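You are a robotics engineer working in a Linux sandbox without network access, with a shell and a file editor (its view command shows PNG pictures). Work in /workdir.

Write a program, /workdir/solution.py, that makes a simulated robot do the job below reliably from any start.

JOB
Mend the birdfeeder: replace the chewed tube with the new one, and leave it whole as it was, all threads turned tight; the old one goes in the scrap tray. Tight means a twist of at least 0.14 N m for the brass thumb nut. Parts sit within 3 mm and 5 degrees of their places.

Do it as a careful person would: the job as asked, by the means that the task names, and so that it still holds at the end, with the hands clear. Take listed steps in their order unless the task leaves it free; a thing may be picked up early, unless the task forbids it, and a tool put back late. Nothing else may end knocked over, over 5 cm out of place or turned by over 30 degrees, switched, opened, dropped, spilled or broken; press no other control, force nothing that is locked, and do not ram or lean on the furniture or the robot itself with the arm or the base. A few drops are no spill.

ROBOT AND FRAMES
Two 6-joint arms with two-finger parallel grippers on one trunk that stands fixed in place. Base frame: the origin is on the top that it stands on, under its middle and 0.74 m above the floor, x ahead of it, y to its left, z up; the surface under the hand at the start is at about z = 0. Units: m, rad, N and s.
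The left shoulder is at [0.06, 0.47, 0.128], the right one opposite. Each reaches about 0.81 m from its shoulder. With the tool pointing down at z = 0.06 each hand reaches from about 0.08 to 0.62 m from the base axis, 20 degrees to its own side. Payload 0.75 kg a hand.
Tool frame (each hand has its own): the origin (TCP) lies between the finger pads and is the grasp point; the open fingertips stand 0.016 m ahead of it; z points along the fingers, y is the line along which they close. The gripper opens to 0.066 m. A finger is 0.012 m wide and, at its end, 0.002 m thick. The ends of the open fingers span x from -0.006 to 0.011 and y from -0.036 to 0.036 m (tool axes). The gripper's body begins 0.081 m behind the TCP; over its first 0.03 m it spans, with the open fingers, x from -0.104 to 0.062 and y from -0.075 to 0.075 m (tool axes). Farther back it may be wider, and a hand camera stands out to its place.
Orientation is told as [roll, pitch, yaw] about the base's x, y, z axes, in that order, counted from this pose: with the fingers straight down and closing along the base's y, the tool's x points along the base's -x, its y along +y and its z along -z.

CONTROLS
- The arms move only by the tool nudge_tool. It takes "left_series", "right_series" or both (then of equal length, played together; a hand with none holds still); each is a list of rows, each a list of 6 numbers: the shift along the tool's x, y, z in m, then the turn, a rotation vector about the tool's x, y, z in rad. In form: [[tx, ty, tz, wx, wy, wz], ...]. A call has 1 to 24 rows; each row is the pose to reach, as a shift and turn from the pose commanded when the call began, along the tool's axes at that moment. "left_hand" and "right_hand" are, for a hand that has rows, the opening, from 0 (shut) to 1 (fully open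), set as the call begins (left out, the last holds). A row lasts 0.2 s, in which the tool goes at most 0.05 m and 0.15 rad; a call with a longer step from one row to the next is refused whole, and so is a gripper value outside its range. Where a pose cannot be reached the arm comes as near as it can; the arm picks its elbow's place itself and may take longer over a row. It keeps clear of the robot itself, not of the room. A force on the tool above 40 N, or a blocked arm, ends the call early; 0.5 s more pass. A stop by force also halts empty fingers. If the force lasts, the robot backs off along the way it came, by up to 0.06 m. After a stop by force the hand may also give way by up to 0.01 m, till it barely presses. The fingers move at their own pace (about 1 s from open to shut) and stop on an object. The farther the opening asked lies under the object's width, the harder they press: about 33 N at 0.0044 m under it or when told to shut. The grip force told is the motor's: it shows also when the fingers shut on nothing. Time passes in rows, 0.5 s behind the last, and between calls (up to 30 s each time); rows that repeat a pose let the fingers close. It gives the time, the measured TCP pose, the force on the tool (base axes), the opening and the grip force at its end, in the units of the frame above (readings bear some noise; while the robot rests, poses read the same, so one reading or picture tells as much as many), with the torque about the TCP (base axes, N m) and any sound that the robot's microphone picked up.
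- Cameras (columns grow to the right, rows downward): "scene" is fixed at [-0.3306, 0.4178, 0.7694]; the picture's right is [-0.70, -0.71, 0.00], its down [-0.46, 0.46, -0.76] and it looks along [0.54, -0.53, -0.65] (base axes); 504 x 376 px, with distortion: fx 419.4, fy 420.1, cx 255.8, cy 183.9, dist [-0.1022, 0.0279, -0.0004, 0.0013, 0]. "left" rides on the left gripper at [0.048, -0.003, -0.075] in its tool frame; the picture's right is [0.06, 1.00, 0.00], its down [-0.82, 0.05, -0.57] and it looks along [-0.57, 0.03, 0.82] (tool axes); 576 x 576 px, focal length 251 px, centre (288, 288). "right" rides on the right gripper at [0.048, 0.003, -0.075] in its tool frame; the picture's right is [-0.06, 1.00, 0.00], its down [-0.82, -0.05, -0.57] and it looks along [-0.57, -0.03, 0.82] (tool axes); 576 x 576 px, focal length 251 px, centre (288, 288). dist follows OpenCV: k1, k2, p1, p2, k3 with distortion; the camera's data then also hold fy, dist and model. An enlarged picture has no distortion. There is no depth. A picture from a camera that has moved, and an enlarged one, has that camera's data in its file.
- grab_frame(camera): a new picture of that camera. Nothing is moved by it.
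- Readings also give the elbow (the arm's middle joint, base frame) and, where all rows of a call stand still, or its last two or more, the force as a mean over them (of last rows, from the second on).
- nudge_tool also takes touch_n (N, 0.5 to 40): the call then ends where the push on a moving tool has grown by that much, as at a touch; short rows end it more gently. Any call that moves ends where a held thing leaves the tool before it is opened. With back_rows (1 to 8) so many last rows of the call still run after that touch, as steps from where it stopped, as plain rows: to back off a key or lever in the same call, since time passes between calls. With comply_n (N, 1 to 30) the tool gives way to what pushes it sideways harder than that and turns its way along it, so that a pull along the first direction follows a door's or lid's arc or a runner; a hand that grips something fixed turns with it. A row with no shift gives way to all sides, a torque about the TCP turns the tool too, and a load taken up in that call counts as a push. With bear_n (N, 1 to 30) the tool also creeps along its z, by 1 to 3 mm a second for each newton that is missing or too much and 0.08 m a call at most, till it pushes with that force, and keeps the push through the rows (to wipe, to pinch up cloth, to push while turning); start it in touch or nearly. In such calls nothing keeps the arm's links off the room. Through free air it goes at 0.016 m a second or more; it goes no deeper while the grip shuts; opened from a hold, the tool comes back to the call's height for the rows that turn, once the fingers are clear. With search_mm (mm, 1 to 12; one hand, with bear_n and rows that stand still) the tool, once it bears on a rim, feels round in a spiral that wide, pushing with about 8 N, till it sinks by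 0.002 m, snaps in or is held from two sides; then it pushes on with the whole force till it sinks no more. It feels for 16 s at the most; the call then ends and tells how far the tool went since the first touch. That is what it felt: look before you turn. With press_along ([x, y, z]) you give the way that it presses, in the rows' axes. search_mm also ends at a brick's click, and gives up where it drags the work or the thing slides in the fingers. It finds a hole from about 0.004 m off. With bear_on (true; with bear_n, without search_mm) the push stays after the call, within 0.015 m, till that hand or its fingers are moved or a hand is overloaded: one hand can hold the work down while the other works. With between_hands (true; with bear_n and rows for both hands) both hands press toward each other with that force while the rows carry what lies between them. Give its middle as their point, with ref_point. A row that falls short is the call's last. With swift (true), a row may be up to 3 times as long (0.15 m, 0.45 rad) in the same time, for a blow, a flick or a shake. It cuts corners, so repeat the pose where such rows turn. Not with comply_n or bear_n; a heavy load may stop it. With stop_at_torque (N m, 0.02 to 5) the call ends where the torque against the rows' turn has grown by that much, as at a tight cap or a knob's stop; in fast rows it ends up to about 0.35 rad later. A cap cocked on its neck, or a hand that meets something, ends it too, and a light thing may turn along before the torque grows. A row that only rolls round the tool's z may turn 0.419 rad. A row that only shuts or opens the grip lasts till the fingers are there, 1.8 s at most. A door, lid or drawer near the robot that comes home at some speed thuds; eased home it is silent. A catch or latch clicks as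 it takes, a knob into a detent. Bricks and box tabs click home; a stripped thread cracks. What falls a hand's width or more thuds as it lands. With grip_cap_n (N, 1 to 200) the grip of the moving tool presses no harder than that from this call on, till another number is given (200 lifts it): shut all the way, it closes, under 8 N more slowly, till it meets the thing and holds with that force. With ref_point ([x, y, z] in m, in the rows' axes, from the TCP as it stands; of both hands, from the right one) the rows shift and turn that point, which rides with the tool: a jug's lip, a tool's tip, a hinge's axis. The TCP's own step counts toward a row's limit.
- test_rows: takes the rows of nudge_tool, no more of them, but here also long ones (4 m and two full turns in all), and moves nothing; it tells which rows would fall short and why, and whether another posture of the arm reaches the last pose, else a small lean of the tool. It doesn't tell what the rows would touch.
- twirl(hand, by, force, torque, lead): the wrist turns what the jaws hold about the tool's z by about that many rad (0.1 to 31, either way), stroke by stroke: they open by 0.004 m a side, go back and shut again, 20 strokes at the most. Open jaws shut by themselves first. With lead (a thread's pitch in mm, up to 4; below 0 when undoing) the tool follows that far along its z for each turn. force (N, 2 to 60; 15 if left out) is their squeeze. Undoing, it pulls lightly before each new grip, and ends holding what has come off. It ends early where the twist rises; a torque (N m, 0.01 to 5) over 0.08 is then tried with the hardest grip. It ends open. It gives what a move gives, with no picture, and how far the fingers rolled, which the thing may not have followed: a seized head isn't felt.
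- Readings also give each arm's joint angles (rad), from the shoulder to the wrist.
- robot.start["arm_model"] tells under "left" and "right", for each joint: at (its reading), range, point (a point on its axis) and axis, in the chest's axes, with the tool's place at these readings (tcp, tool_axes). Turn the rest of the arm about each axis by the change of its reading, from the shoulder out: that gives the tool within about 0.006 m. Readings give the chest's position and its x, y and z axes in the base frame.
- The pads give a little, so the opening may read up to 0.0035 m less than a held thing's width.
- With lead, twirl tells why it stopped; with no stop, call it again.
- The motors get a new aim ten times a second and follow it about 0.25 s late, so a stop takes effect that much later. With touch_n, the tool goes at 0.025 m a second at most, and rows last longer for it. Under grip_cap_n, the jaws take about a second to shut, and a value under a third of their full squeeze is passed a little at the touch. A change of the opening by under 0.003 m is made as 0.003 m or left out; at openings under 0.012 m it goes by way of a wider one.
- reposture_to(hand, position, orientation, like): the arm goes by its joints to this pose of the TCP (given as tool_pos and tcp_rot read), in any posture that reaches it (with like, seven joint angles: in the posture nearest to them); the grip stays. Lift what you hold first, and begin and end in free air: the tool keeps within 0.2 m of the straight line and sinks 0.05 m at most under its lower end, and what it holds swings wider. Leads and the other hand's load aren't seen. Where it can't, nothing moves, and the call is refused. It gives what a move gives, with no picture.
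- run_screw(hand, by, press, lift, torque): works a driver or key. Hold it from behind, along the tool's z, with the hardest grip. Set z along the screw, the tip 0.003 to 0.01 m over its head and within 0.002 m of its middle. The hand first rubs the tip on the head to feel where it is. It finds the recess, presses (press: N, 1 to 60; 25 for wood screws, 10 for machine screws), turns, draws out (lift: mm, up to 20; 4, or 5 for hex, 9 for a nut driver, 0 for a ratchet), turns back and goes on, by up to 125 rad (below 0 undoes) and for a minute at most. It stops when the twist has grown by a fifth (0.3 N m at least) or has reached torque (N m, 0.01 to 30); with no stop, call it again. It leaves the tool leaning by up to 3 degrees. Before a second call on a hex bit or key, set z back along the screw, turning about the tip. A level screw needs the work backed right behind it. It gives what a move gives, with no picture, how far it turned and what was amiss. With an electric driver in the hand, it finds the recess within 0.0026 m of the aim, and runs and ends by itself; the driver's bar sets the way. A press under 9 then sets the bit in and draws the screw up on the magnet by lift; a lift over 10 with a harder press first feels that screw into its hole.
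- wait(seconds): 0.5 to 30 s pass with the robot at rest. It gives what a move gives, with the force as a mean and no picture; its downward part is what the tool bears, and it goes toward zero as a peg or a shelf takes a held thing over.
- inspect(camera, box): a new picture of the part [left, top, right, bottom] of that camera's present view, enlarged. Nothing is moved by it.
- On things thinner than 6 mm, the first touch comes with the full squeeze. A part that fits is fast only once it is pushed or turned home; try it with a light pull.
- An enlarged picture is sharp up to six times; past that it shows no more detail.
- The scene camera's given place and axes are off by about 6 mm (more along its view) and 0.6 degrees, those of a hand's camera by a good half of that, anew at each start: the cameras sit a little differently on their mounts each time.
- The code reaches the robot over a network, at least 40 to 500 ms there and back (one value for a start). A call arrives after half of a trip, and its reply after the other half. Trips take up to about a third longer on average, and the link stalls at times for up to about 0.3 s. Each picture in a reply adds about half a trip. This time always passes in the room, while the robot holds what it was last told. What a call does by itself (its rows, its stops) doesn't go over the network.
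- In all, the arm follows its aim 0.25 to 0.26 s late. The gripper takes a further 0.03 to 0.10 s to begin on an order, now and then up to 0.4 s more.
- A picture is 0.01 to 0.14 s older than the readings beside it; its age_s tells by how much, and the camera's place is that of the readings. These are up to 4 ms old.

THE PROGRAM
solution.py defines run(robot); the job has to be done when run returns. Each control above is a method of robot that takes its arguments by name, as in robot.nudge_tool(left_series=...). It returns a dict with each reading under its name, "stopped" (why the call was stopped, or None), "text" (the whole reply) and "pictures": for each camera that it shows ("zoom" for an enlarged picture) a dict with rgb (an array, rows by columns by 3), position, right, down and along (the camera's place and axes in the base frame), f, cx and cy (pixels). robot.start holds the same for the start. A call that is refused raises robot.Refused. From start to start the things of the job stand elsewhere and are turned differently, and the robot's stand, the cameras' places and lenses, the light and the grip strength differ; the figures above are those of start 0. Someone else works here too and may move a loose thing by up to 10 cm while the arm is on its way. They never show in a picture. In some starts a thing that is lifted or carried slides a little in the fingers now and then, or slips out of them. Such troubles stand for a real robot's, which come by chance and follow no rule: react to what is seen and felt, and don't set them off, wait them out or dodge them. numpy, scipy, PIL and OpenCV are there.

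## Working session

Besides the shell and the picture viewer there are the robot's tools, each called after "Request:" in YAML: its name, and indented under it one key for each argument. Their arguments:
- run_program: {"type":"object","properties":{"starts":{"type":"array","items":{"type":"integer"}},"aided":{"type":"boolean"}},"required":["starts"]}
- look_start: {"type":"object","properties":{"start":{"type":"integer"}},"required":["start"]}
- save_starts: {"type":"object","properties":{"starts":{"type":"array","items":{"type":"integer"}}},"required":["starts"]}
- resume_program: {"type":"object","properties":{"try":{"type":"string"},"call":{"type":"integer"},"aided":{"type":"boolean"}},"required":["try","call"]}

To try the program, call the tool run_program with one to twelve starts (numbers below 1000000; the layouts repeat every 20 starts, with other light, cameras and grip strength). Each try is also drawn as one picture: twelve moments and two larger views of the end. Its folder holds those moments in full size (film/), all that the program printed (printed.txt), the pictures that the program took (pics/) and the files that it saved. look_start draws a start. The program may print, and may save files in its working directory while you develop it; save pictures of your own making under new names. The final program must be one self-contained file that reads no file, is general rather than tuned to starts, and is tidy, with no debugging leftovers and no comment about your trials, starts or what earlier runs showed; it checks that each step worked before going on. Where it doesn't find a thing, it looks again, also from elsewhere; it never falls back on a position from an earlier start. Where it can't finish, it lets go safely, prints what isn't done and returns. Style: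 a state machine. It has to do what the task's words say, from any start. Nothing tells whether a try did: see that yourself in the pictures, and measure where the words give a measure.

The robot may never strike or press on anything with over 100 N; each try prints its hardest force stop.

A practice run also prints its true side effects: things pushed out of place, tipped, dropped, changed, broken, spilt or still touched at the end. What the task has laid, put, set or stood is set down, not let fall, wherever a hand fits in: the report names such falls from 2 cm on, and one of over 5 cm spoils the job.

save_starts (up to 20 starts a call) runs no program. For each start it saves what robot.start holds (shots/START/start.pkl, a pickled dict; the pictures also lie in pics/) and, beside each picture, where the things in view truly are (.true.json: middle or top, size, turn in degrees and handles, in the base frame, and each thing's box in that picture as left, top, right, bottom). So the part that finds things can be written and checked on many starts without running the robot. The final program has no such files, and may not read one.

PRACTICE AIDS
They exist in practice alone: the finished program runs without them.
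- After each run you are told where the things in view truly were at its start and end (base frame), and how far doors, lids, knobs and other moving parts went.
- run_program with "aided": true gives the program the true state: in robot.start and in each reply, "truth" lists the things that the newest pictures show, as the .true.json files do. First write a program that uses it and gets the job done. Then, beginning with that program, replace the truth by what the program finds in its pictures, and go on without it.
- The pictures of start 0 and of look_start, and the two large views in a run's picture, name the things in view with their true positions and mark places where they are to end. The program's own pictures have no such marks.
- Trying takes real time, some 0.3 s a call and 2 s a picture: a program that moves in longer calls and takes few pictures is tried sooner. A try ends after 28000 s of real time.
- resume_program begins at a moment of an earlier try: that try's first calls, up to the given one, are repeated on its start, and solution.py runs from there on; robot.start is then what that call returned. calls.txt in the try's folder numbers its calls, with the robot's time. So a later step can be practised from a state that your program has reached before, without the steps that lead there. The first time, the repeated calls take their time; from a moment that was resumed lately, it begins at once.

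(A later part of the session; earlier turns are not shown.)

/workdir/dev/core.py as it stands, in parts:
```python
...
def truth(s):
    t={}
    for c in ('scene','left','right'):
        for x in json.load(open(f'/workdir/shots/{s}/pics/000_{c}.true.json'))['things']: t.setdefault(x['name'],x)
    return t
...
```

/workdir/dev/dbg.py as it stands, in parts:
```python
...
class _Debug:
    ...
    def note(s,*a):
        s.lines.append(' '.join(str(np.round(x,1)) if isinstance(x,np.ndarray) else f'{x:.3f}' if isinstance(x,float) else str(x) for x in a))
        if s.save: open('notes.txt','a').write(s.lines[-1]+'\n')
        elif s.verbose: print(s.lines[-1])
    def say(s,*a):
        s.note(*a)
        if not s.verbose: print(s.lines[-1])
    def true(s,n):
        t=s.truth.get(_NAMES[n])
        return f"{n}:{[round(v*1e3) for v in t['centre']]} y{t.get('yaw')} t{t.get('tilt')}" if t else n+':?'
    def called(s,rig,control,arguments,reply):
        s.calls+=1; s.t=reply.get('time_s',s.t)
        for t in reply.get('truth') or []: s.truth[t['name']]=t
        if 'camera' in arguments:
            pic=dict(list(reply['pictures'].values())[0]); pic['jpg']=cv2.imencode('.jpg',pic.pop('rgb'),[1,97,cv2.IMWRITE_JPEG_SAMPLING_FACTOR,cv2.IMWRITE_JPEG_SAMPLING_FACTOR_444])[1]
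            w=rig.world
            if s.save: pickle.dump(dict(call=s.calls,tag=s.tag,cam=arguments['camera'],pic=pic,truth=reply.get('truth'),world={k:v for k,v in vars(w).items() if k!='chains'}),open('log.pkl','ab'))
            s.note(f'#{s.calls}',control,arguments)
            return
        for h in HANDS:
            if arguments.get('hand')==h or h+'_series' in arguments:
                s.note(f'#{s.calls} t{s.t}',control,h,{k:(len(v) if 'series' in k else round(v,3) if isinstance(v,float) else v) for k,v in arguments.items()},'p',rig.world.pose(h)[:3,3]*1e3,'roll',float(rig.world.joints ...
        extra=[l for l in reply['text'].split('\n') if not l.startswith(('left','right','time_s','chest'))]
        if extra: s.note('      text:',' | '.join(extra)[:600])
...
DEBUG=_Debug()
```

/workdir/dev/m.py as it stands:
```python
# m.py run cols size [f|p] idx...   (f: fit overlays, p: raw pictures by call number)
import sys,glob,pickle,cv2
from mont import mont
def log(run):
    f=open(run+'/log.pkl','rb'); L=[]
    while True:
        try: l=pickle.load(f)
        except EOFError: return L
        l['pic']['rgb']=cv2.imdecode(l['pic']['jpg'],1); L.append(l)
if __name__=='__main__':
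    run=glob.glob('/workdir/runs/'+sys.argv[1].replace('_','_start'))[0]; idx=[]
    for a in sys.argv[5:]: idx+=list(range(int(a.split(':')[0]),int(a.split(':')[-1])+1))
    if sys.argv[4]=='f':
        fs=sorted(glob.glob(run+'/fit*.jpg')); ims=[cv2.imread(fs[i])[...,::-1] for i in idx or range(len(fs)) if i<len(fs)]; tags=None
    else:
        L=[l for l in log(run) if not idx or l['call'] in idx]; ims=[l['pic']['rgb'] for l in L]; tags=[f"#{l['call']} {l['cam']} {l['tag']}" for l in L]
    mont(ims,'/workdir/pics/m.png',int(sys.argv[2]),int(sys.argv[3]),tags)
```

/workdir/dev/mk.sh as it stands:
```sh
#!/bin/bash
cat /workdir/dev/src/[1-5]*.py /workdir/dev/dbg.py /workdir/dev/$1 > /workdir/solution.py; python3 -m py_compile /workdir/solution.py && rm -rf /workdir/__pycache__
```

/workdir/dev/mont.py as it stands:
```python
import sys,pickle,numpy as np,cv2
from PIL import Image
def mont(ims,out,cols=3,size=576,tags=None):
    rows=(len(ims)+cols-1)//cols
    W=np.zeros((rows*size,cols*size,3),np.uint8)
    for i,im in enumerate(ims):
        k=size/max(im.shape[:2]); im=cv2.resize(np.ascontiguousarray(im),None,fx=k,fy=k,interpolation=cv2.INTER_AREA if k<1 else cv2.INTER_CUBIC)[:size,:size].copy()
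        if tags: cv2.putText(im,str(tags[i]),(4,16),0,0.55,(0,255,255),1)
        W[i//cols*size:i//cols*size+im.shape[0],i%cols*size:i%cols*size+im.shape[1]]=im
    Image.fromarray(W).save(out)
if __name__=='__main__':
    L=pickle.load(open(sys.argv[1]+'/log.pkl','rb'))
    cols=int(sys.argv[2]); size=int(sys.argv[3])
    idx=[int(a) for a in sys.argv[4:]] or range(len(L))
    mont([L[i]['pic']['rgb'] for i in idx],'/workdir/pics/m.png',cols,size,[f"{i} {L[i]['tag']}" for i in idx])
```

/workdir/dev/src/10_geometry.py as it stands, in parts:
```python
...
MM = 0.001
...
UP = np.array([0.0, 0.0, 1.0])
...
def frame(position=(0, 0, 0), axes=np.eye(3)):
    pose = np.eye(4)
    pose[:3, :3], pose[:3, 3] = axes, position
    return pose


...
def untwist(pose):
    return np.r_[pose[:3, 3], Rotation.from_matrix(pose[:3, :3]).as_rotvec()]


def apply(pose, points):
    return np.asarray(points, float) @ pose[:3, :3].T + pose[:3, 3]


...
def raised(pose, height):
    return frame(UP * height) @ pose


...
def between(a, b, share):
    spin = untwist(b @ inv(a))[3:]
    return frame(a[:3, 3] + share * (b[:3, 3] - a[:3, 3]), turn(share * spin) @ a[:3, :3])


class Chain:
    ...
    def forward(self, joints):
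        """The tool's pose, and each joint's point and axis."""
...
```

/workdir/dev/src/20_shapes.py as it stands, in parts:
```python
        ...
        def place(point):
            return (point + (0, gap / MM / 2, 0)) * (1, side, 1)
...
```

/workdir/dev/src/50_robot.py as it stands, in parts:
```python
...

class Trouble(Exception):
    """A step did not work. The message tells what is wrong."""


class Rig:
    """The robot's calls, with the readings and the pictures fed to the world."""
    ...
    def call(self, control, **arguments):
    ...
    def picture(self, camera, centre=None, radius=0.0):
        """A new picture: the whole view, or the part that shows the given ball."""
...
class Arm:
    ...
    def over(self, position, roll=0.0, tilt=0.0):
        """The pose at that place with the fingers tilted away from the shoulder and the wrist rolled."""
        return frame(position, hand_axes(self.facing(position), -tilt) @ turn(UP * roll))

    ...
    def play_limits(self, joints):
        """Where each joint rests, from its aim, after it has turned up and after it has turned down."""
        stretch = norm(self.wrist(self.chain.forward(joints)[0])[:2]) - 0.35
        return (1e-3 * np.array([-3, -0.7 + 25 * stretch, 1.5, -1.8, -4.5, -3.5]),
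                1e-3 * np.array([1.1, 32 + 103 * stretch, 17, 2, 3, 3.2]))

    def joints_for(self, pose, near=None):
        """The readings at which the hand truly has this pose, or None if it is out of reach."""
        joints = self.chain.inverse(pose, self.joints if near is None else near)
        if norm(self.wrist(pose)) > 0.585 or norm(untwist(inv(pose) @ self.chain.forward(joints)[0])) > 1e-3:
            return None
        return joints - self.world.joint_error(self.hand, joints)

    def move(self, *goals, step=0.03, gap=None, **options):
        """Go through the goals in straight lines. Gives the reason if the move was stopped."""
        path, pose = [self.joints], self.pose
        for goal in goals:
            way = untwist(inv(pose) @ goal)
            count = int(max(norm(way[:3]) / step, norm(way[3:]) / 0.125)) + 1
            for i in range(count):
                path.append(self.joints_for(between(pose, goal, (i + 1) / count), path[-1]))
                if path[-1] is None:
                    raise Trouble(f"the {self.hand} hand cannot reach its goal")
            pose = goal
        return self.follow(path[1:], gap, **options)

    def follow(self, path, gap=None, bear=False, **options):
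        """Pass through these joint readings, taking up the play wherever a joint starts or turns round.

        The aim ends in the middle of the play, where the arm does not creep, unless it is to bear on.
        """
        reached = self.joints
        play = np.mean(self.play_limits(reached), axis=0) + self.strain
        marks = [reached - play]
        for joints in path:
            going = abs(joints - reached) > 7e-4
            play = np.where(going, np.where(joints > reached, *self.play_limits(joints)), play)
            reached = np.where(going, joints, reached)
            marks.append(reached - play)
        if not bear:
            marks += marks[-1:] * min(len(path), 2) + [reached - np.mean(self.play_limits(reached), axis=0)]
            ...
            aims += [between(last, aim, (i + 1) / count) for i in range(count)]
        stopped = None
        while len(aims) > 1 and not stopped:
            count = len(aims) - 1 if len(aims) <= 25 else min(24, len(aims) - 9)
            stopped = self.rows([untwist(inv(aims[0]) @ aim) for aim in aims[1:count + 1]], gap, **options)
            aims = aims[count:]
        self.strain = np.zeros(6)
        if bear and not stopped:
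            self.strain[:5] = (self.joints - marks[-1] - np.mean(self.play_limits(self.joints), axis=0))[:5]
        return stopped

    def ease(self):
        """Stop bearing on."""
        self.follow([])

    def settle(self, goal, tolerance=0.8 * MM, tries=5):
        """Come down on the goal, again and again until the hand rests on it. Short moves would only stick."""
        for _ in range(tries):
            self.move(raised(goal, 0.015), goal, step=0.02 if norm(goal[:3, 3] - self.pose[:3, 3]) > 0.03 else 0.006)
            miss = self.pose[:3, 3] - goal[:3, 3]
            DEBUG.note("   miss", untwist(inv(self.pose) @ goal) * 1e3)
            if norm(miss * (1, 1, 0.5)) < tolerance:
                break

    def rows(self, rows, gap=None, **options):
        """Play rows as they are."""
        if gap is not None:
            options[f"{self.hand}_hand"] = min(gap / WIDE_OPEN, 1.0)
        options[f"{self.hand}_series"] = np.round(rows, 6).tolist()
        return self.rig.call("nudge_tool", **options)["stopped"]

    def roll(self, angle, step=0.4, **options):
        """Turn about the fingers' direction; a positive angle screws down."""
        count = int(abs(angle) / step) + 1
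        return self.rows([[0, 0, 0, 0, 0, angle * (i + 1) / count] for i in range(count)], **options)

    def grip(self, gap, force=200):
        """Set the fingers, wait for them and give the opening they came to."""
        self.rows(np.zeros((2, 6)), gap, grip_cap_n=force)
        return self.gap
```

Request:
run_program:
  starts: [0,3]
  aided: true

```text
start 0: the program ran to its end; ended at 204 s after 107 calls; force stops 0; side effects: none; picture: runs/009_start0/film.png
truly, at the start (base frame, m): new tube middle [0.173, 0.26, 0.06], turned -116.0 degrees; feeder roof middle [0.15, 0.03, 0.142], turned -90.0 degrees; brass thumb nut middle [0.15, 0.03, 0.184], turned -90.0 degrees; chewed tube middle [0.15, 0.03, 0.066], turned -90.0 degrees; scrap top [0.15, -0.24, 0.004], turned -90.0 degrees; bird seed carton middle [0.53, 0.4, 0.095], turned -78.0 degrees; feeder dish middle [0.15, 0.03, 0.086], turned -90.0 degrees; feeder leaflet middle [0.462, -0.042, 0.133], turned -73.0 degrees; scrap tray middle [0.15, -0.24, 0.02], turned -90.0 degrees
truly, at the end (base frame, m): new tube middle [0.173, 0.26, 0.06], turned -116.0 degrees; feeder roof middle [0.293, 0.189, 0.023], turned -63.0 degrees; brass thumb nut middle [0.024, 0.126, 0.019], turned 99.0 degrees; chewed tube middle [0.15, 0.03, 0.066], turned -90.0 degrees; scrap top [0.15, -0.24, 0.004], turned -90.0 degrees; scrap tray middle [0.15, -0.24, 0.02], turned -90.0 degrees; feeder dish middle [0.15, 0.03, 0.086], turned -90.0 degrees; feeder leaflet middle [0.465, -0.045, 0.133], turned -73.0 degrees; bird seed carton middle [0.53, 0.4, 0.095], turned -78.0 degrees
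open # 21 nut:[150, 30, 184] y-90.0 t0 dish:[150, 30, 86] y-90.0 t0 [146.8  30.  185.1] Fz -1.900 Tz 0.000 gap 40.000
press # 23 nut:[150, 30, 184] y-90.0 t0 dish:[150, 30, 86] y-90.0 t0 [146.7  30.2 185.1] Fz 19.200 Tz -0.030 gap 24.500
loose # 24 nut:[150, 30, 184] y-64.0 t0 dish:[150, 30, 86] y-90.0 t0 [146.8  30.1 185. ] Fz 14.900 Tz -0.070 gap 24.500
turn # 26 nut:[150, 30, 185] y88.0 t0 dish:[150, 30, 86] y-90.0 t0 [146.8  30.6 185.8] Fz 1.100 Tz -0.070 gap 24.500
turn # 30 nut:[150, 30, 185] y-93.0 t0 dish:[150, 30, 86] y-90.0 t0 [146.7  31.  186.7] Fz -1.100 Tz -0.030 gap 24.500
turn # 34 nut:[150, 29, 186] y87.0 t0 dish:[150, 29, 86] y-89.0 t0 [146.5  29.7 187.6] Fz 2.800 Tz -0.060 gap 24.500
turn # 38 nut:[150, 30, 186] y-93.0 t0 dish:[150, 30, 86] y-90.0 t0 [146.3  30.  187. ] Fz 0.600 Tz -0.050 gap 24.500
turn # 42 nut:[150, 29, 187] y87.0 t0 dish:[150, 29, 86] y-89.0 t0 [146.4  29.7 188.3] Fz 0.400 Tz -0.030 gap 24.500
turn # 46 nut:[150, 30, 187] y-92.0 t0 dish:[150, 30, 86] y-89.0 t0 [146.4  29.8 188.8] Fz 0.900 Tz -0.030 gap 24.500
turn # 50 nut:[150, 30, 188] y88.0 t0 dish:[150, 30, 86] y-90.0 t0 [146.4  31.1 189. ] Fz 0.400 Tz -0.050 gap 24.500
turn # 54 nut:[150, 30, 188] y-92.0 t0 dish:[150, 30, 86] y-90.0 t0 [146.6  30.7 188.9] Fz -0.400 Tz -0.040 gap 24.500
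turn # 58 nut:[150, 30, 188] y87.0 t2 dish:[150, 30, 86] y-90.0 t0 [146.6  30.5 189.3] Fz 3.300 Tz -0.020 gap 24.500
turn # 62 nut:[150, 30, 188] y-93.0 t2 dish:[150, 30, 86] y-90.0 t0 [146.3  30.1 190.5] Fz 0.000 Tz -0.020 gap 24.500
lift # 64 nut:[150, 31, 217] y-92.0 t2 dish:[150, 30, 86] y-90.0 t0 [146.6  30.8 219.2] Fz 0.700 Tz 0.010 gap 24.500
down # 70 nut:[24, 126, 19] y99.0 t0 dish:[150, 30, 86] y-90.0 t0 [ 20.6 127.3  20.3] Fz 5.900 Tz -0.040 gap 24.500
left # 73 nut:[24, 126, 19] y99.0 t0 dish:[150, 30, 86] y-90.0 t0 [ 19.5 131.   55.2] Fz -0.700 Tz -0.020 gap 50.400
roof # 81 roof:[150, 30, 142] y-90.0 t0 dish:[150, 30, 86] y-90.0 t0 [146.5  29.5 170.9] Fz 0.100 Tz 0.000 gap 28.800
lift # 82 roof:[150, 29, 162] y-90.0 t0 dish:[150, 30, 86] y-90.0 t0 [146.7  29.1 191.3] Fz -0.800 Tz 0.020 gap 28.800
lift # 84 roof:[150, 31, 212] y-89.0 t0 dish:[150, 30, 86] y-90.0 t0 [146.6  30.5 240.7] Fz -0.100 Tz 0.010 gap 28.800
down # 90 roof:[293, 189, 23] y-63.0 t0 dish:[150, 30, 86] y-90.0 t0 [291.1 188.9  52.2] Fz 2.800 Tz 0.010 gap 28.400
left # 92 roof:[293, 189, 23] y-63.0 t0 dish:[150, 30, 86] y-90.0 t0 [290.1 190.9 238.8] Fz -0.200 Tz -0.030 gap 65.900

start 3: the program ran to its end; ended at 169 s after 108 calls; force stops 0; side effects: none; picture: runs/009_start3/film.png
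truly, at the start (base frame, m): new tube middle [0.252, 0.225, 0.06], turned 147.0 degrees; feeder roof middle [0.15, 0.03, 0.142], turned -90.0 degrees; brass thumb nut middle [0.15, 0.03, 0.184], turned -90.0 degrees; chewed tube middle [0.15, 0.03, 0.066], turned -90.0 degrees; scrap top [0.15, -0.24, 0.004], turned -90.0 degrees; feeder leaflet middle [0.454, -0.069, 0.133], turned -87.0 degrees; feeder dish middle [0.15, 0.03, 0.086], turned -90.0 degrees; scrap tray middle [0.15, -0.24, 0.02], turned -90.0 degrees; bird seed carton middle [0.53, 0.4, 0.095], turned -78.0 degrees
truly, at the end (base frame, m): new tube middle [0.184, 0.195, 0.027], turned -154.0 degrees; feeder roof middle [0.286, 0.193, 0.023], turned -28.0 degrees; brass thumb nut middle [0.022, 0.133, 0.019], turned 60.0 degrees; chewed tube middle [0.149, 0.029, 0.066], turned -55.0 degrees; scrap top [0.15, -0.24, 0.004], turned -90.0 degrees; scrap tray middle [0.15, -0.24, 0.02], turned -90.0 degrees; feeder dish middle [0.149, 0.029, 0.086], turned -55.0 degrees; feeder leaflet middle [0.454, -0.069, 0.133], turned -87.0 degrees; bird seed carton middle [0.53, 0.4, 0.095], turned -78.0 degrees
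open # 21 nut:[150, 30, 184] y-90.0 t0 dish:[150, 30, 86] y-90.0 t0 [151.8  29.8 185.8] Fz -4.900 Tz 0.020 gap 40.000
press # 23 nut:[150, 30, 184] y-90.0 t0 dish:[150, 30, 86] y-90.0 t0 [151.4  29.8 185.9] Fz 19.700 Tz -0.020 gap 24.300
loose # 24 nut:[150, 30, 184] y-63.0 t0 dish:[150, 30, 86] y-90.0 t0 [151.1  30.  185.9] Fz 11.700 Tz -0.050 gap 24.300
turn # 26 nut:[150, 30, 185] y89.0 t0 dish:[150, 30, 86] y-90.0 t0 [150.7  29.3 185.9] Fz -0.100 Tz -0.010 gap 24.300
turn # 30 nut:[150, 30, 185] y-91.0 t0 dish:[150, 30, 86] y-90.0 t0 [151.2  30.  186.4] Fz 0.400 Tz -0.030 gap 24.300
turn # 34 nut:[150, 30, 186] y88.0 t0 dish:[150, 30, 86] y-90.0 t0 [150.7  29.6 187.2] Fz 0.800 Tz 0.010 gap 24.300
turn # 38 nut:[150, 30, 186] y-92.0 t0 dish:[150, 30, 86] y-90.0 t0 [150.7  29.5 186.5] Fz 3.300 Tz -0.040 gap 24.300
turn # 42 nut:[150, 30, 187] y89.0 t0 dish:[150, 30, 86] y-90.0 t0 [150.8  29.4 186.7] Fz 0.100 Tz -0.020 gap 24.300
turn # 46 nut:[150, 30, 187] y-90.0 t0 dish:[150, 30, 86] y-90.0 t0 [150.6  29.3 186.6] Fz 0.000 Tz -0.020 gap 23.700
turn # 50 nut:[151, 34, 188] y41.0 t0 dish:[152, 34, 86] y-62.0 t0 [151.1  29.1 188.5] Fz -0.400 Tz -0.010 gap 24.300
turn # 54 nut:[147, 26, 188] y-138.0 t0 dish:[147, 26, 86] y-57.0 t0 [150.2  29.6 188.4] Fz 1.500 Tz -0.030 gap 24.600
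turn # 58 nut:[151, 34, 189] y42.0 t2 dish:[151, 33, 86] y-55.0 t0 [150.7  28.6 188.3] Fz 1.800 Tz 0.000 gap 23.700
turn # 62 nut:[149, 28, 188] y-132.0 t1 dish:[149, 28, 86] y-55.0 t0 [151.3  30.4 187.2] Fz 6.000 Tz 0.010 gap 24.000
lift # 64 nut:[149, 28, 215] y-131.0 t1 dish:[149, 28, 86] y-55.0 t0 [151.3  30.1 214. ] Fz 1.000 Tz -0.010 gap 24.000
down # 70 nut:[22, 133, 19] y60.0 t0 dish:[149, 28, 86] y-55.0 t0 [ 22.3 129.   18.4] Fz 15.700 Tz -0.150 gap 23.700
left # 73 nut:[22, 133, 19] y60.0 t0 dish:[149, 28, 86] y-55.0 t0 [ 22.7 128.9  18.4] Fz 0.900 Tz 0.030 gap 49.900
roof # 82 roof:[149, 28, 142] y-55.0 t0 dish:[149, 28, 86] y-55.0 t0 [149.1  28.  170.5] Fz -0.300 Tz 0.030 gap 27.200
lift # 83 roof:[149, 29, 162] y-55.0 t0 dish:[149, 28, 86] y-55.0 t0 [149.4  28.7 189.7] Fz -5.400 Tz -0.010 gap 27.200
lift # 85 roof:[149, 28, 213] y-55.0 t0 dish:[149, 29, 86] y-55.0 t0 [149.6  27.8 240.8] Fz -1.000 Tz -0.020 gap 27.200
down # 91 roof:[289, 190, 26] y-28.0 t8 dish:[149, 29, 86] y-55.0 t0 [290.9 188.3  51.3] Fz 2.400 Tz -0.010 gap 27.200
left # 93 roof:[286, 193, 23] y-28.0 t0 dish:[149, 29, 86] y-55.0 t0 [292.5 191.2 238. ] Fz -3.000 Tz -0.020 gap 65.900
```

```bash
cd /workdir; cat > dev/n.sh <<'E'
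#!/bin/bash
# n.sh run from to [width]
sed "s/nudge_tool //; s/'left_series'/n/; s/'right_series'/n/; s/'grip_cap_n': 200, //; s/'\(left\|right\)_hand'/g/; s/, /,/g; s/  */ /g; s/'//g" /workdir/runs/${1/_/_start}/notes.txt | awk -v a=$2 -v b=$3 '/^#[0-9]/{n=substr($1,2)+0} n>=a&&n<=b' | cut -c1-${4:-140}
E
chmod +x dev/n.sh; dev/n.sh 009_3 46 52 | grep -v ^turn; dev/n.sh 009_3 70 72 300; grep -h miss runs/009_start*/notes.txt; python3 dev/m.py 009_0 4 400 p 65:108
```

```text
#46 t77.5 left {n: 8} p [150.6 29.3 186.6] roll 2.601 F [0.5,-1.1,0.0] T [0.1,0.19,-0.02] gap 23.7 32.400 
#47 t78.7 left {g: 0.576,n: 2} p [150.4 29.4 186.3] roll 2.615 F [0.9,-3.9,-0.2] T [0.2,0.13,-0.02] gap 37.8 0.300 
#48 t80.9 left {n: 8} p [151. 29.8 187.6] roll -0.515 F [-1.4,6.9,-3.5] T [-0.22,-0.06,0.05] gap 37.8 0.100 
#49 t82.3 left {g: 0.0,n: 2} p [150.2 29.6 187.9] roll -0.523 F [-0.9,-1.1,1.0] T [0.14,0.05,-0.01] gap 24.3 32.600 
#50 t84.5 left {n: 8} p [151.1 29.1 188.5] roll 2.604 F [-1.1,2.0,-0.4] T [-0.15,-0.01,-0.01] gap 24.3 33.000 
#51 t85.7 left {g: 0.576,n: 2} p [151.3 29.4 188.6] roll 2.611 F [-1.6,2.2,-1.9] T [-0.2,-0.08,-0.01] gap 38.1 0.000 
#52 t87.9 left {n: 8} p [151.1 29.4 188.5] roll -0.514 F [0.1,-1.7,1.1] T [0.02,0.01,-0.01] gap 38.1 0.100 
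#70 t115.4 left {n: 9} p [ 22.3 129. 18.4] roll -0.036 F [0.8,2.2,15.7] T [0.47,0.1,-0.15] gap 23.7 32.700 
down # 70 nut:[22,133,19] y60.0 t0 dish:[149,28,86] y-55.0 t0 [ 22.3 129. 18.4] Fz 15.700 Tz -0.150 gap 23.700
#71 t118.1 left {g: 0.758,n: 2} p [ 22.7 128.9 18.4] roll -0.035 F [0.0,-0.3,-0.6] T [0.13,0.05,0.03] gap 49.9 0.000 
#72 t118.9 left {n: 5} p [ 22.7 128.9 18.4] roll -0.037 F [0.4,0.1,0.9] T [0.16,0.06,0.03] gap 49.9 0.100 
   miss [ 0.3 -1.4 -1.6 -2.9  0.1 -0. ]
   miss [-1.1  0.7  3.2  2.1  4.2 -1.7]
   miss [ 1.7 -0.3 -3.6  0.4 -6.7  3.1]
   miss [-0.6  0.5  2.9  0.   8.1 -1.9]
   miss [ 0.1 -0.4 -2.5 -0.5 -8.7  5.2]
   miss [ 1.3  1.8 -2.  -1.2 -1.5 -4.1]
   miss [-1.1 -2.3 -0.6 -1.2 -3.4  7. ]
   miss [ 0.3  0.7  0.7  2.7  0.5 -6.9]
   miss [ 0.3 -0.2  0.5 -6.3  0.5  3. ]
   miss [ 0.8  0.2 -0.4 -2.   1.1  0.1]
   miss [-0.8  0.5  2.2  3.1  0.2 -1.9]
   miss [ 0.1 -1.5 -3.3 -8.8 -7.2  0.2]
   miss [ 0.7  0.2  3.   4.8 10.2 -0.9]
   miss [-0.5 -0.3 -1.7  0.2 -5.9  0.1]
   miss [-0.6  1.6  1.4 -0.3  1.9 -2.8]
   miss [ 0.9 -1.2 -2.5 -0.2 -5.1  1.2]
   miss [-1.3  2.6  1.8 -0.3 -1.  -0.7]
   miss [ 0.7 -2.9 -0.2 -0.4  3.9  2.1]
   miss [-0.4  1.9  0.  -2.3  0.9  2.2]
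```

View /workdir/pics/m.png

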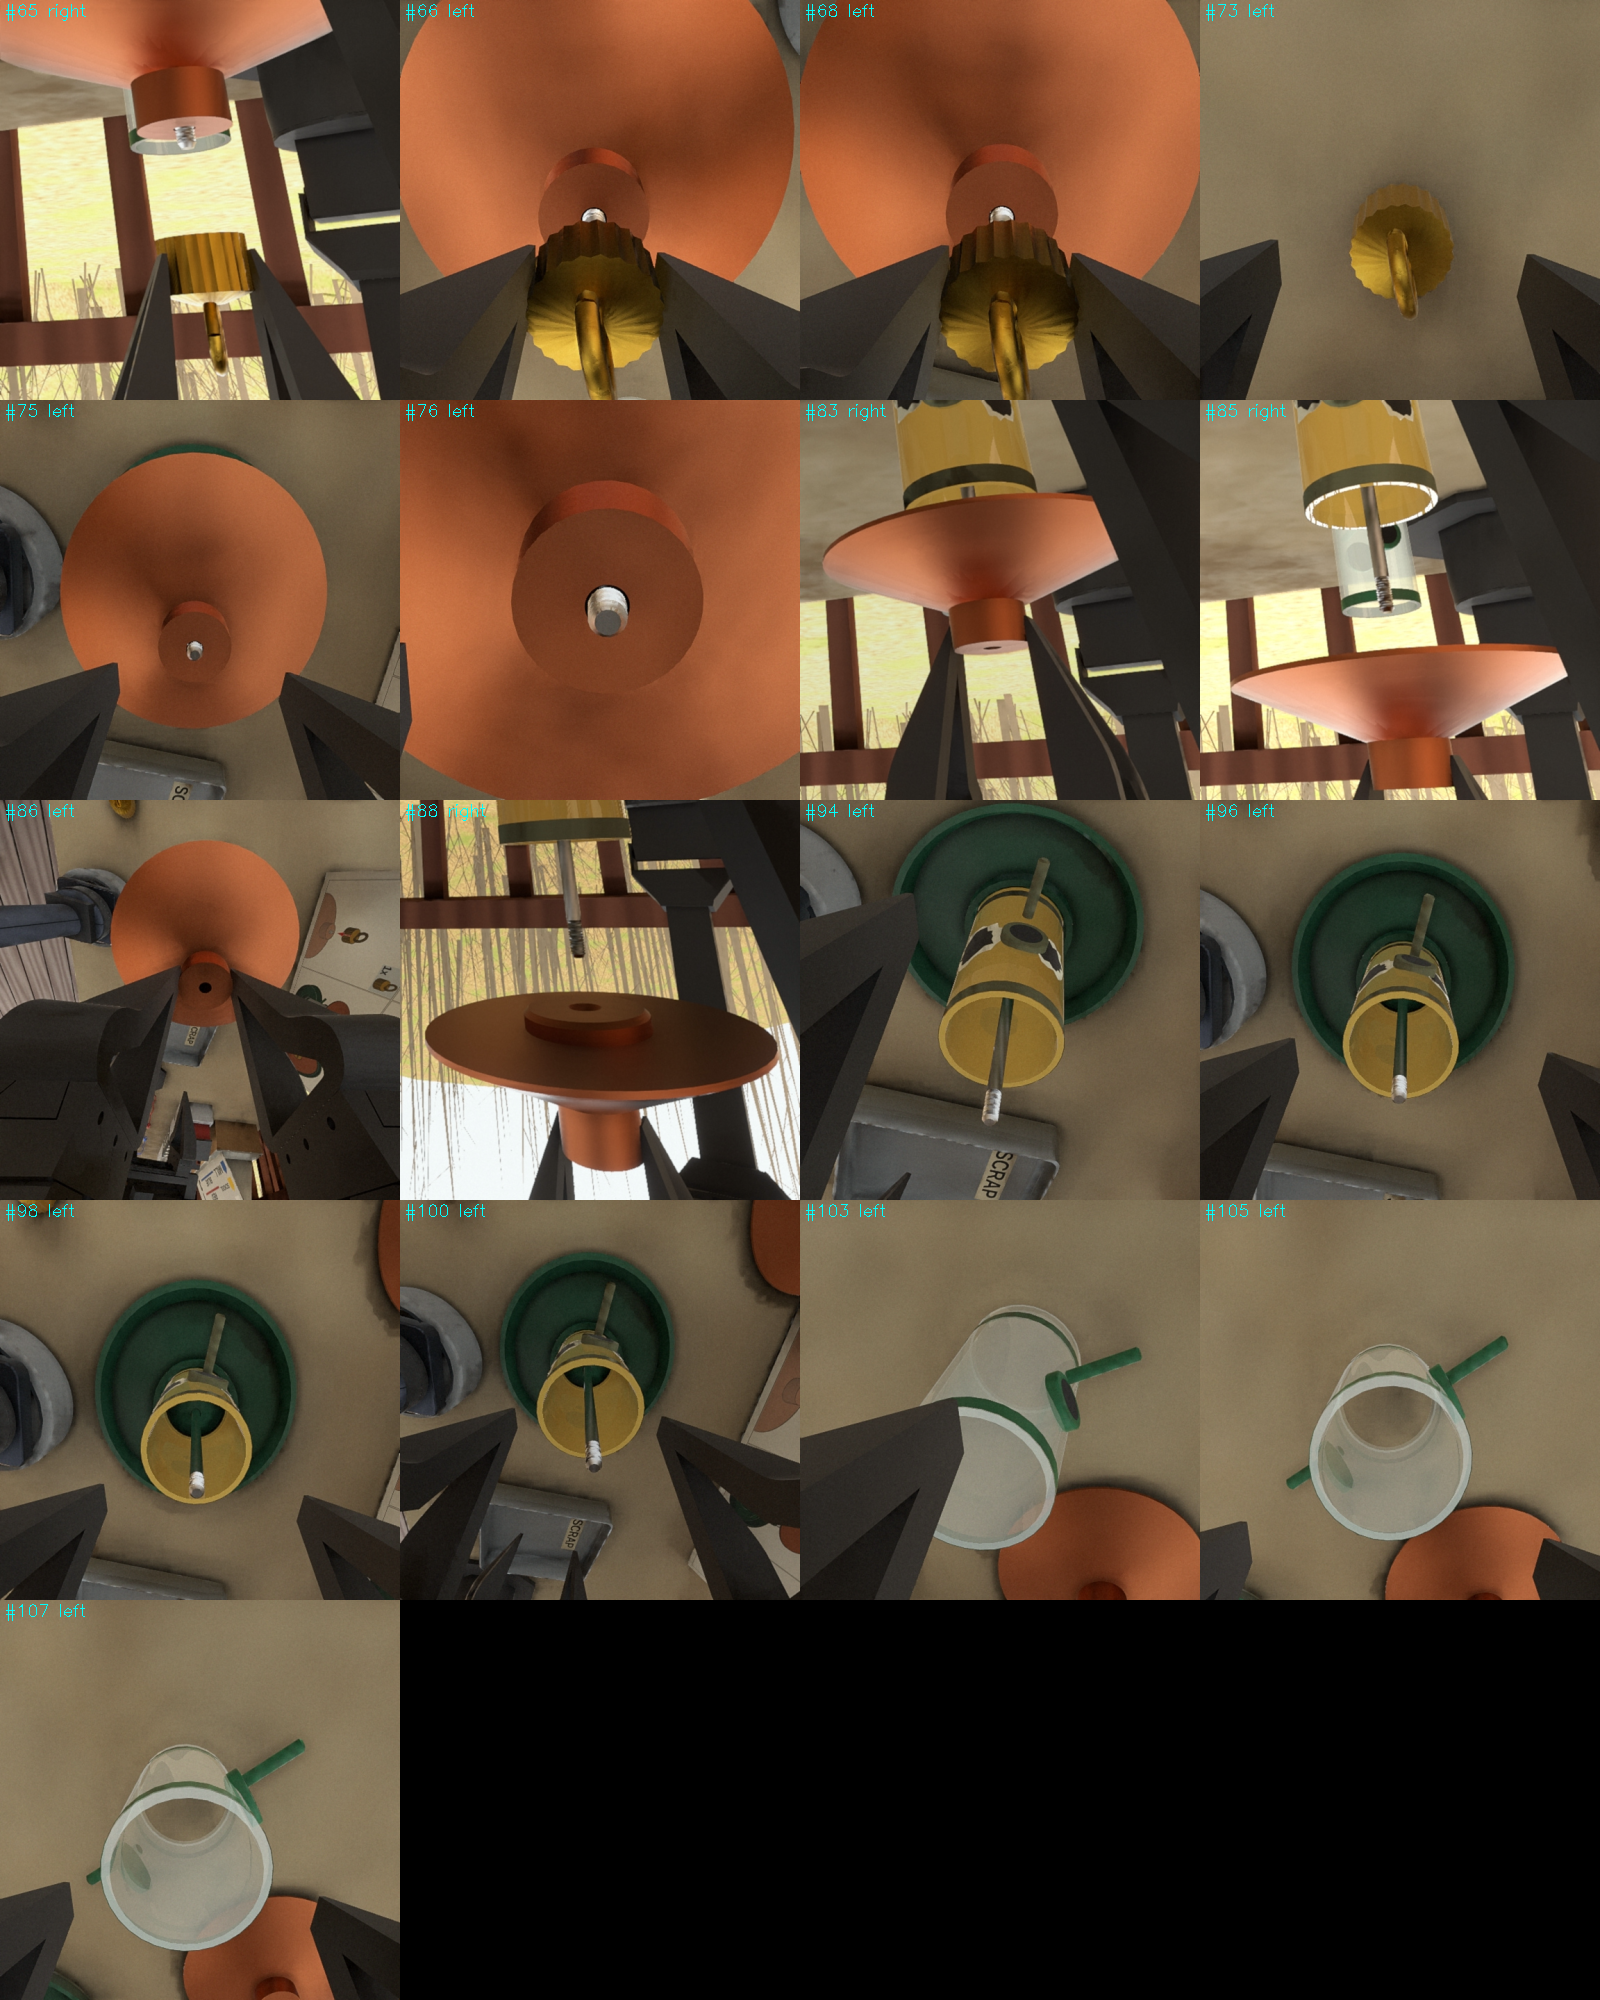

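```bash
cd /workdir/dev; sed -n 70,74p ../runs/009_start3/calls.txt | cut -c1-400
python3 - <<'E'
s=open('dbg.py').read()
s=s.replace("not l.startswith(('left','right','time_s','chest'))","not l.startswith(('left_','right_','left joints allow','right joints allow','time_s','chest'))")
open('dbg.py','w').write(s)
E
cat > e5.py <<'E'


def run(robot):
    DEBUG.save=True
    rig=Rig(robot); w=rig.world; out=[]
    N,T=rig.arms['left'],rig.arms['right']; c=N.chain
    T.move(T.over(np.array([.2,-.25,.25]))); N.move(N.over(np.array([.2,.25,.28])))
    P=N.over(np.array([.27,.08,.19])); N.move(raised(P,.06),P)
    def test(p,roll=0):
        o=robot.test_rows(left_series=[untwist(inv(N.pose)@N.over(np.array(p),roll)).tolist()]); return o['text']
    for p,r in(([.02,.13,.02],0),([.02,.13,.06],0),([.02,.16,.06],0),([.02,.19,.06],0),([.02,.13,.06],1.57),([.15,.03,.19],1.57),([.12,.03,.19],1.57)): DEBUG.say(p,r,test(p,r)[:150])
    for name,back,n in (('A',[.010,-.02,-.02,.022,.015,.02],3),('B',[.015,-.03,-.03,.033,.022,.03],2),('C',[.015,-.03,-.03,.033,.022,.03],7),('D',[.015,-.03,-.03,.033,.022,.03],4)):
        back=np.array(back); q=N.joints_for(P); M=[]
        if name=='A': DEBUG.say('back',untwist(inv(c.forward(q)[0])@c.forward(q+back)[0])*1e3)
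        for k in range(8):
            N.follow([q+back]+[q+back*(1-(i+1)/n)**(2 if name=='D' else 1) for i in range(n)]); M.append(untwist(inv(N.pose)@P)[:3]*1e3)
        DEBUG.say(name,*np.array(M).T,np.std(M[1:],0))
    M=[]
    for k in range(8): N.rows(np.zeros((2,6))); M.append(untwist(inv(N.pose)@P)[:3]*1e3)
    DEBUG.say('zero',*np.array(M).T); M=[]
    for k in range(6): rig.call('wait',seconds=1); M.append(untwist(inv(N.pose)@P)[:3]*1e3)
    DEBUG.say('wait',*np.array(M).T)
E
./mk.sh e5.py
```

```text
70 115.4 s nudge_tool
71 118.1 s nudge_tool
72 118.9 s nudge_tool
73 119.0 s inspect
74 122.8 s nudge_tool
```

Request:
run_program:
  starts: [0,2]
  aided: true

```text
start 0: the program ran to its end; ended at 115 s after 56 calls; force stops 0; side effects: none; picture: runs/010_start0/film.png
truly, at the start (base frame, m): new tube middle [0.173, 0.26, 0.06], turned -116.0 degrees; feeder roof middle [0.15, 0.03, 0.142], turned -90.0 degrees; brass thumb nut middle [0.15, 0.03, 0.184], turned -90.0 degrees; chewed tube middle [0.15, 0.03, 0.066], turned -90.0 degrees; scrap top [0.15, -0.24, 0.004], turned -90.0 degrees; bird seed carton middle [0.53, 0.4, 0.095], turned -78.0 degrees; feeder dish middle [0.15, 0.03, 0.086], turned -90.0 degrees; feeder leaflet middle [0.462, -0.042, 0.133], turned -73.0 degrees; scrap tray middle [0.15, -0.24, 0.02], turned -90.0 degrees
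truly, at the end (base frame, m): new tube middle [0.173, 0.26, 0.06], turned -116.0 degrees; feeder roof middle [0.15, 0.03, 0.142], turned -90.0 degrees; brass thumb nut middle [0.15, 0.03, 0.184], turned -90.0 degrees; chewed tube middle [0.15, 0.03, 0.066], turned -90.0 degrees; scrap top [0.15, -0.24, 0.004], turned -90.0 degrees; feeder dish middle [0.15, 0.03, 0.086], turned -90.0 degrees; feeder leaflet middle [0.462, -0.042, 0.133], turned -73.0 degrees; scrap tray middle [0.15, -0.24, 0.02], turned -90.0 degrees; bird seed carton middle [0.53, 0.4, 0.095], turned -78.0 degrees
[0.02, 0.13, 0.02] 0 left hand would fall short: row 1 (row 1: the arm would meet the robot's body; short by 0.004 m and 0.0 rad; no clear posture reaches the last pose fr
[0.02, 0.13, 0.06] 0 every row is in reach
[0.02, 0.16, 0.06] 0 every row is in reach
[0.02, 0.19, 0.06] 0 every row is in reach
[0.02, 0.13, 0.06] 1.570 every row is in reach
[0.15, 0.03, 0.19] 1.570 every row is in reach
[0.12, 0.03, 0.19] 1.570 every row is in reach
back [  0.4  -8.8 -14.9  22.4 -24.7 -10. ]
A [ 0.2  1.  -0.1 -0.9  1.6 -0.4  0.2 -0.7] [ 0.4 -1.5  0.8 -0.  -0.2  0.5 -0.9  0.9] [-8.9  1.9 -1.  -0.6  0.2  1.3 -0.7 -0.6] [0.8 0.8 1. ]
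B [ 0.3  0.9 -1.4 -1.2  0.9  0.1 -0.7  0.7] [ 0.4  0.7 -1.3  0.1  0.7  0.3 -1.   0.4] [ 1.5 -0.7 -0.9  1.2  1.   0.2 -0.8  1.7] [0.9 0.7 1. ]
C [ 0.8  0.3 -0.7 -0.  -0.1 -0.4 -0.2  0.1] [-0.7  1.4 -1.  -0.4 -0.   0.   0.2  0.7] [-3.   1.5 -0.3  0.5 -0.5 -0.3  0.8 -0.6] [0.3 0.7 0.7]
D [ 0.7 -1.3  1.7  0.5 -1.2  1.3 -1.7  0.2] [ 0.6 -1.5  0.9 -0.2 -0.5  0.3 -0.9  0.9] [-0.6 -0.5  0.2  0.7  0.2 -1.3  1.5 -0.7] [1.2 0.8 0.9]
zero [0.4 0.6 0.6 0.8 0.9 1.  0.7 0.8] [0.8 0.8 0.7 0.6 0.5 0.4 0.4 0.3] [-0.3 -0.1  0.2  0.7  0.9  1.1  1.2  1.3]
wait [0.8 0.8 1.2 1.2 1.2 1.2] [0.2 0.2 0.3 0.3 0.3 0.2] [1.5 1.6 1.7 1.8 1.9 2. ]

start 2: the program ran to its end; ended at 99 s after 56 calls; force stops 0; side effects: none; picture: runs/010_start2/film.png
truly, at the start (base frame, m): new tube middle [0.132, 0.183, 0.06], turned -172.0 degrees; feeder roof middle [0.15, 0.03, 0.142], turned -90.0 degrees; brass thumb nut middle [0.15, 0.03, 0.184], turned -90.0 degrees; chewed tube middle [0.15, 0.03, 0.066], turned -90.0 degrees; scrap top [0.15, -0.24, 0.004], turned -90.0 degrees; feeder leaflet middle [0.469, 0.068, 0.133], turned -81.0 degrees; feeder dish middle [0.15, 0.03, 0.086], turned -90.0 degrees; scrap tray middle [0.15, -0.24, 0.02], turned -90.0 degrees; bird seed carton middle [0.53, 0.4, 0.095], turned -78.0 degrees
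truly, at the end (base frame, m): new tube middle [0.132, 0.183, 0.06], turned -172.0 degrees; feeder roof middle [0.15, 0.03, 0.142], turned -90.0 degrees; brass thumb nut middle [0.15, 0.03, 0.184], turned -90.0 degrees; chewed tube middle [0.15, 0.03, 0.066], turned -90.0 degrees; scrap top [0.15, -0.24, 0.004], turned -90.0 degrees; feeder dish middle [0.15, 0.03, 0.086], turned -90.0 degrees; feeder leaflet middle [0.469, 0.068, 0.133], turned -81.0 degrees; scrap tray middle [0.15, -0.24, 0.02], turned -90.0 degrees; bird seed carton middle [0.53, 0.4, 0.095], turned -78.0 degrees
[0.02, 0.13, 0.02] 0 every row is in reach
[0.02, 0.13, 0.06] 0 every row is in reach
[0.02, 0.16, 0.06] 0 every row is in reach
[0.02, 0.19, 0.06] 0 every row is in reach
[0.02, 0.13, 0.06] 1.570 every row is in reach
[0.15, 0.03, 0.19] 1.570 every row is in reach
[0.12, 0.03, 0.19] 1.570 every row is in reach
back [  0.4  -8.8 -14.9  22.4 -24.7 -10. ]
A [ 0.8 -0.1  0.1  0.9 -1.7  1.6 -0.1 -0.8] [ 0.1 -0.5  0.5 -0.1 -0.  -0.2  0.2 -0.9] [-5.5 -0.1  1.7 -3.4  1.8  0.7 -0.3 -0.3] [1.  0.4 1.6]
B [-0.3 -1.7  0.7  2.  -1.5  1.1 -1.3  1.1] [ 1.6 -1.3  0.   0.1  0.1  0.7  0.5  0. ] [-0.3  0.8  0.3 -0.3 -0.4 -0.2  0.8 -1.1] [1.4 0.6 0.6]
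C [-0.4  0.3 -0.  -0.3  0.4 -0.4  0.9 -0.2] [-1.2 -1.1  1.6 -0.6 -0.3 -0.2  0.9  0.1] [ 0.   0.5 -1.3  0.9  0.1 -0.6  0.  -0.6] [0.4 0.8 0.7]
D [-0.1  0.5 -0.2 -0.7 -1.1  1.1 -0.6  0.5] [ 0.5 -0.5  0.4 -0.3 -0.5  0.1  0.8 -0.2] [ 1.3 -0.7 -1.5 -1.3  4.  -1.  -0.5 -0.1] [0.7 0.5 1.8]
zero [0.5 0.7 0.7 0.8 0.8 0.8 0.8 0.7] [-0.2 -0.2 -0.7 -0.8 -0.8 -0.8 -0.9 -0.7] [0.2 0.3 0.5 0.7 0.8 0.9 1.  1.1]
wait [0.7 0.7 0.7 0.7 1.  1. ] [-0.7 -0.6 -0.7 -0.7 -0.5 -0.5] [1.3 1.4 1.5 1.6 1.6 1.7]
```

```bash
cd /workdir/dev; python3 - <<'E'
s=open('src/50_robot.py').read()
a=s.index("    def settle("); b=s.index("    def rows(")
s=s[:a]+'''    def settle(self, goal, point=(0, 0, 0), tolerance=0.9 * MM, tries=5):
        """Come down on the goal until that point of the tool's frame rests at its place.

        Joints that hardly turn stick and jump, so every joint is given a run-up.
        """
        for _ in range(tries):
            joints = self.path(goal)[-1]
            self.follow([joints + share * RUN_UP for share in np.linspace(1, 0, 8)])
            miss = apply(self.pose, point) - apply(goal, point)
            DEBUG.note("   miss", miss * 1e3)
            if norm(miss * (1, 1, 0.5)) < tolerance:
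                break
            tolerance *= 1.15

'''+s[b:]
a=s.index("    def move("); b=s.index("    def follow(")
s=s[:a]+'''    def path(self, *goals, step=0.03):
        """The joint readings along straight lines through the goals."""
        path, pose = [self.joints], self.pose
        for goal in goals:
            way = untwist(inv(pose) @ goal)
            count = int(max(norm(way[:3]) / step, norm(way[3:]) / 0.125)) + 1
            for i in range(count):
                path.append(self.joints_for(between(pose, goal, (i + 1) / count), path[-1]))
                if path[-1] is None:
                    raise Trouble(f"the {self.hand} hand cannot reach its goal")
            pose = goal
        return path[1:]

    def move(self, *goals, step=0.03, **options):
        return self.follow(self.path(*goals, step=step), **options)

'''+s[b:]
s=s.replace("np.mean(self.play_limits(reached), axis=0)","self.balance(reached)").replace("np.mean(self.play_limits(self.joints), axis=0)","self.balance(self.joints)")
s=s.replace('''    def joints_for(''','''    def balance(self, joints):
        """The play at which friction bears nothing."""
        up, down = self.play_limits(joints)
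        return up + (down - up) * (0.5, 0.58, 0.55, 0.5, 0.5, 0.5)

    def joints_for(''')
s=s.replace("class Trouble(","RUN_UP = np.array([0.015, -0.03, -0.03, -0.033, 0.022, 0.03])\n\n\nclass Trouble(")
open('src/50_robot.py','w').write(s)
import pickle,base64,zlib,numpy as np
st=pickle.load(open('../shots/0/start.pkl','rb'))
for p in st['pictures'].values(): p['rgb']=p['rgb']*0
from m import log
W=[l for l in log('../runs/009_start0') if l['call']==63][0]['world']
open('e6.py','w').write("\n\nimport base64,zlib\nST,WS=pickle.loads(zlib.decompress(base64.b64decode(%r)))\n"%base64.b64encode(zlib.compress(pickle.dumps((st,W))))+'''
def run(robot):
    DEBUG.save=True
    print(list(robot.start))
    r0=robot.start
    class R:
        start=ST
        def __getattr__(s,k): return getattr(robot,k)
    rig=Rig(R()); w=rig.world; vars(w).update(WS); rig.call('wait',seconds=.5)
    N,T=rig.arms['left'],rig.arms['right']; c=N.chain
    def tr(tag,n='nut'): DEBUG.say(tag,DEBUG.calls,DEBUG.true(n),DEBUG.true('dish'),N.pose[:3,3]*1e3,'r',float(N.joints[5]),'Fz %.0f Tz %.2f'%(rig.readings['left_force'][2],rig.readings['left_ft_torque'][2]),rig.readings['stopped'] or '')
    DEBUG.say('runup',untwist(inv(c.forward(N.joints)[0])@c.forward(N.joints+RUN_UP)[0])*1e3)
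    H=N.pose; F=w.pose('dish')[:3,3]; tr('start')
    N.move(raised(H,.05)); T.move(T.over(F+[0,-.17,.1],0,.6)); rig.picture('right',F+UP*.225,.025); T.move(T.over(F+[0,-.2,.17],0,.5))
    for d in (2,3.5,5):
        G=frame([d*MM,0,0])@H
        N.settle(raised(G,.006)); tr('over'); N.move(raised(G,-.004),step=.002,bear=True); tr('down'); N.move(raised(G,.02)); tr('up')
        H=frame([DEBUG.truth['feeder dish']['centre'][0]-DEBUG.truth['brass thumb nut']['centre'][0],DEBUG.truth['feeder dish']['centre'][1]-DEBUG.truth['brass thumb nut']['centre'][1],H[2,3]-N.pose[2,3]])@N.pose
    N.settle(raised(H,.006)); N.move(raised(H,-.003),step=.002,bear=True); tr('on')
    for i in range(12):
        st=N.roll(np.pi,.25,stop_at_torque=.08); tr('turn'); N.ease()
        if st: break
        N.grip(.038); N.roll(-np.pi); N.grip(0); N.move(raised(N.pose,-.003),bear=True)
    N.move(raised(N.pose,-.01),step=.004,bear=True); tr('press')
    for i in range(14): N.roll(.06); tr('t')
''')
E
./mk.sh e6.py
```

```text
(no output)
```

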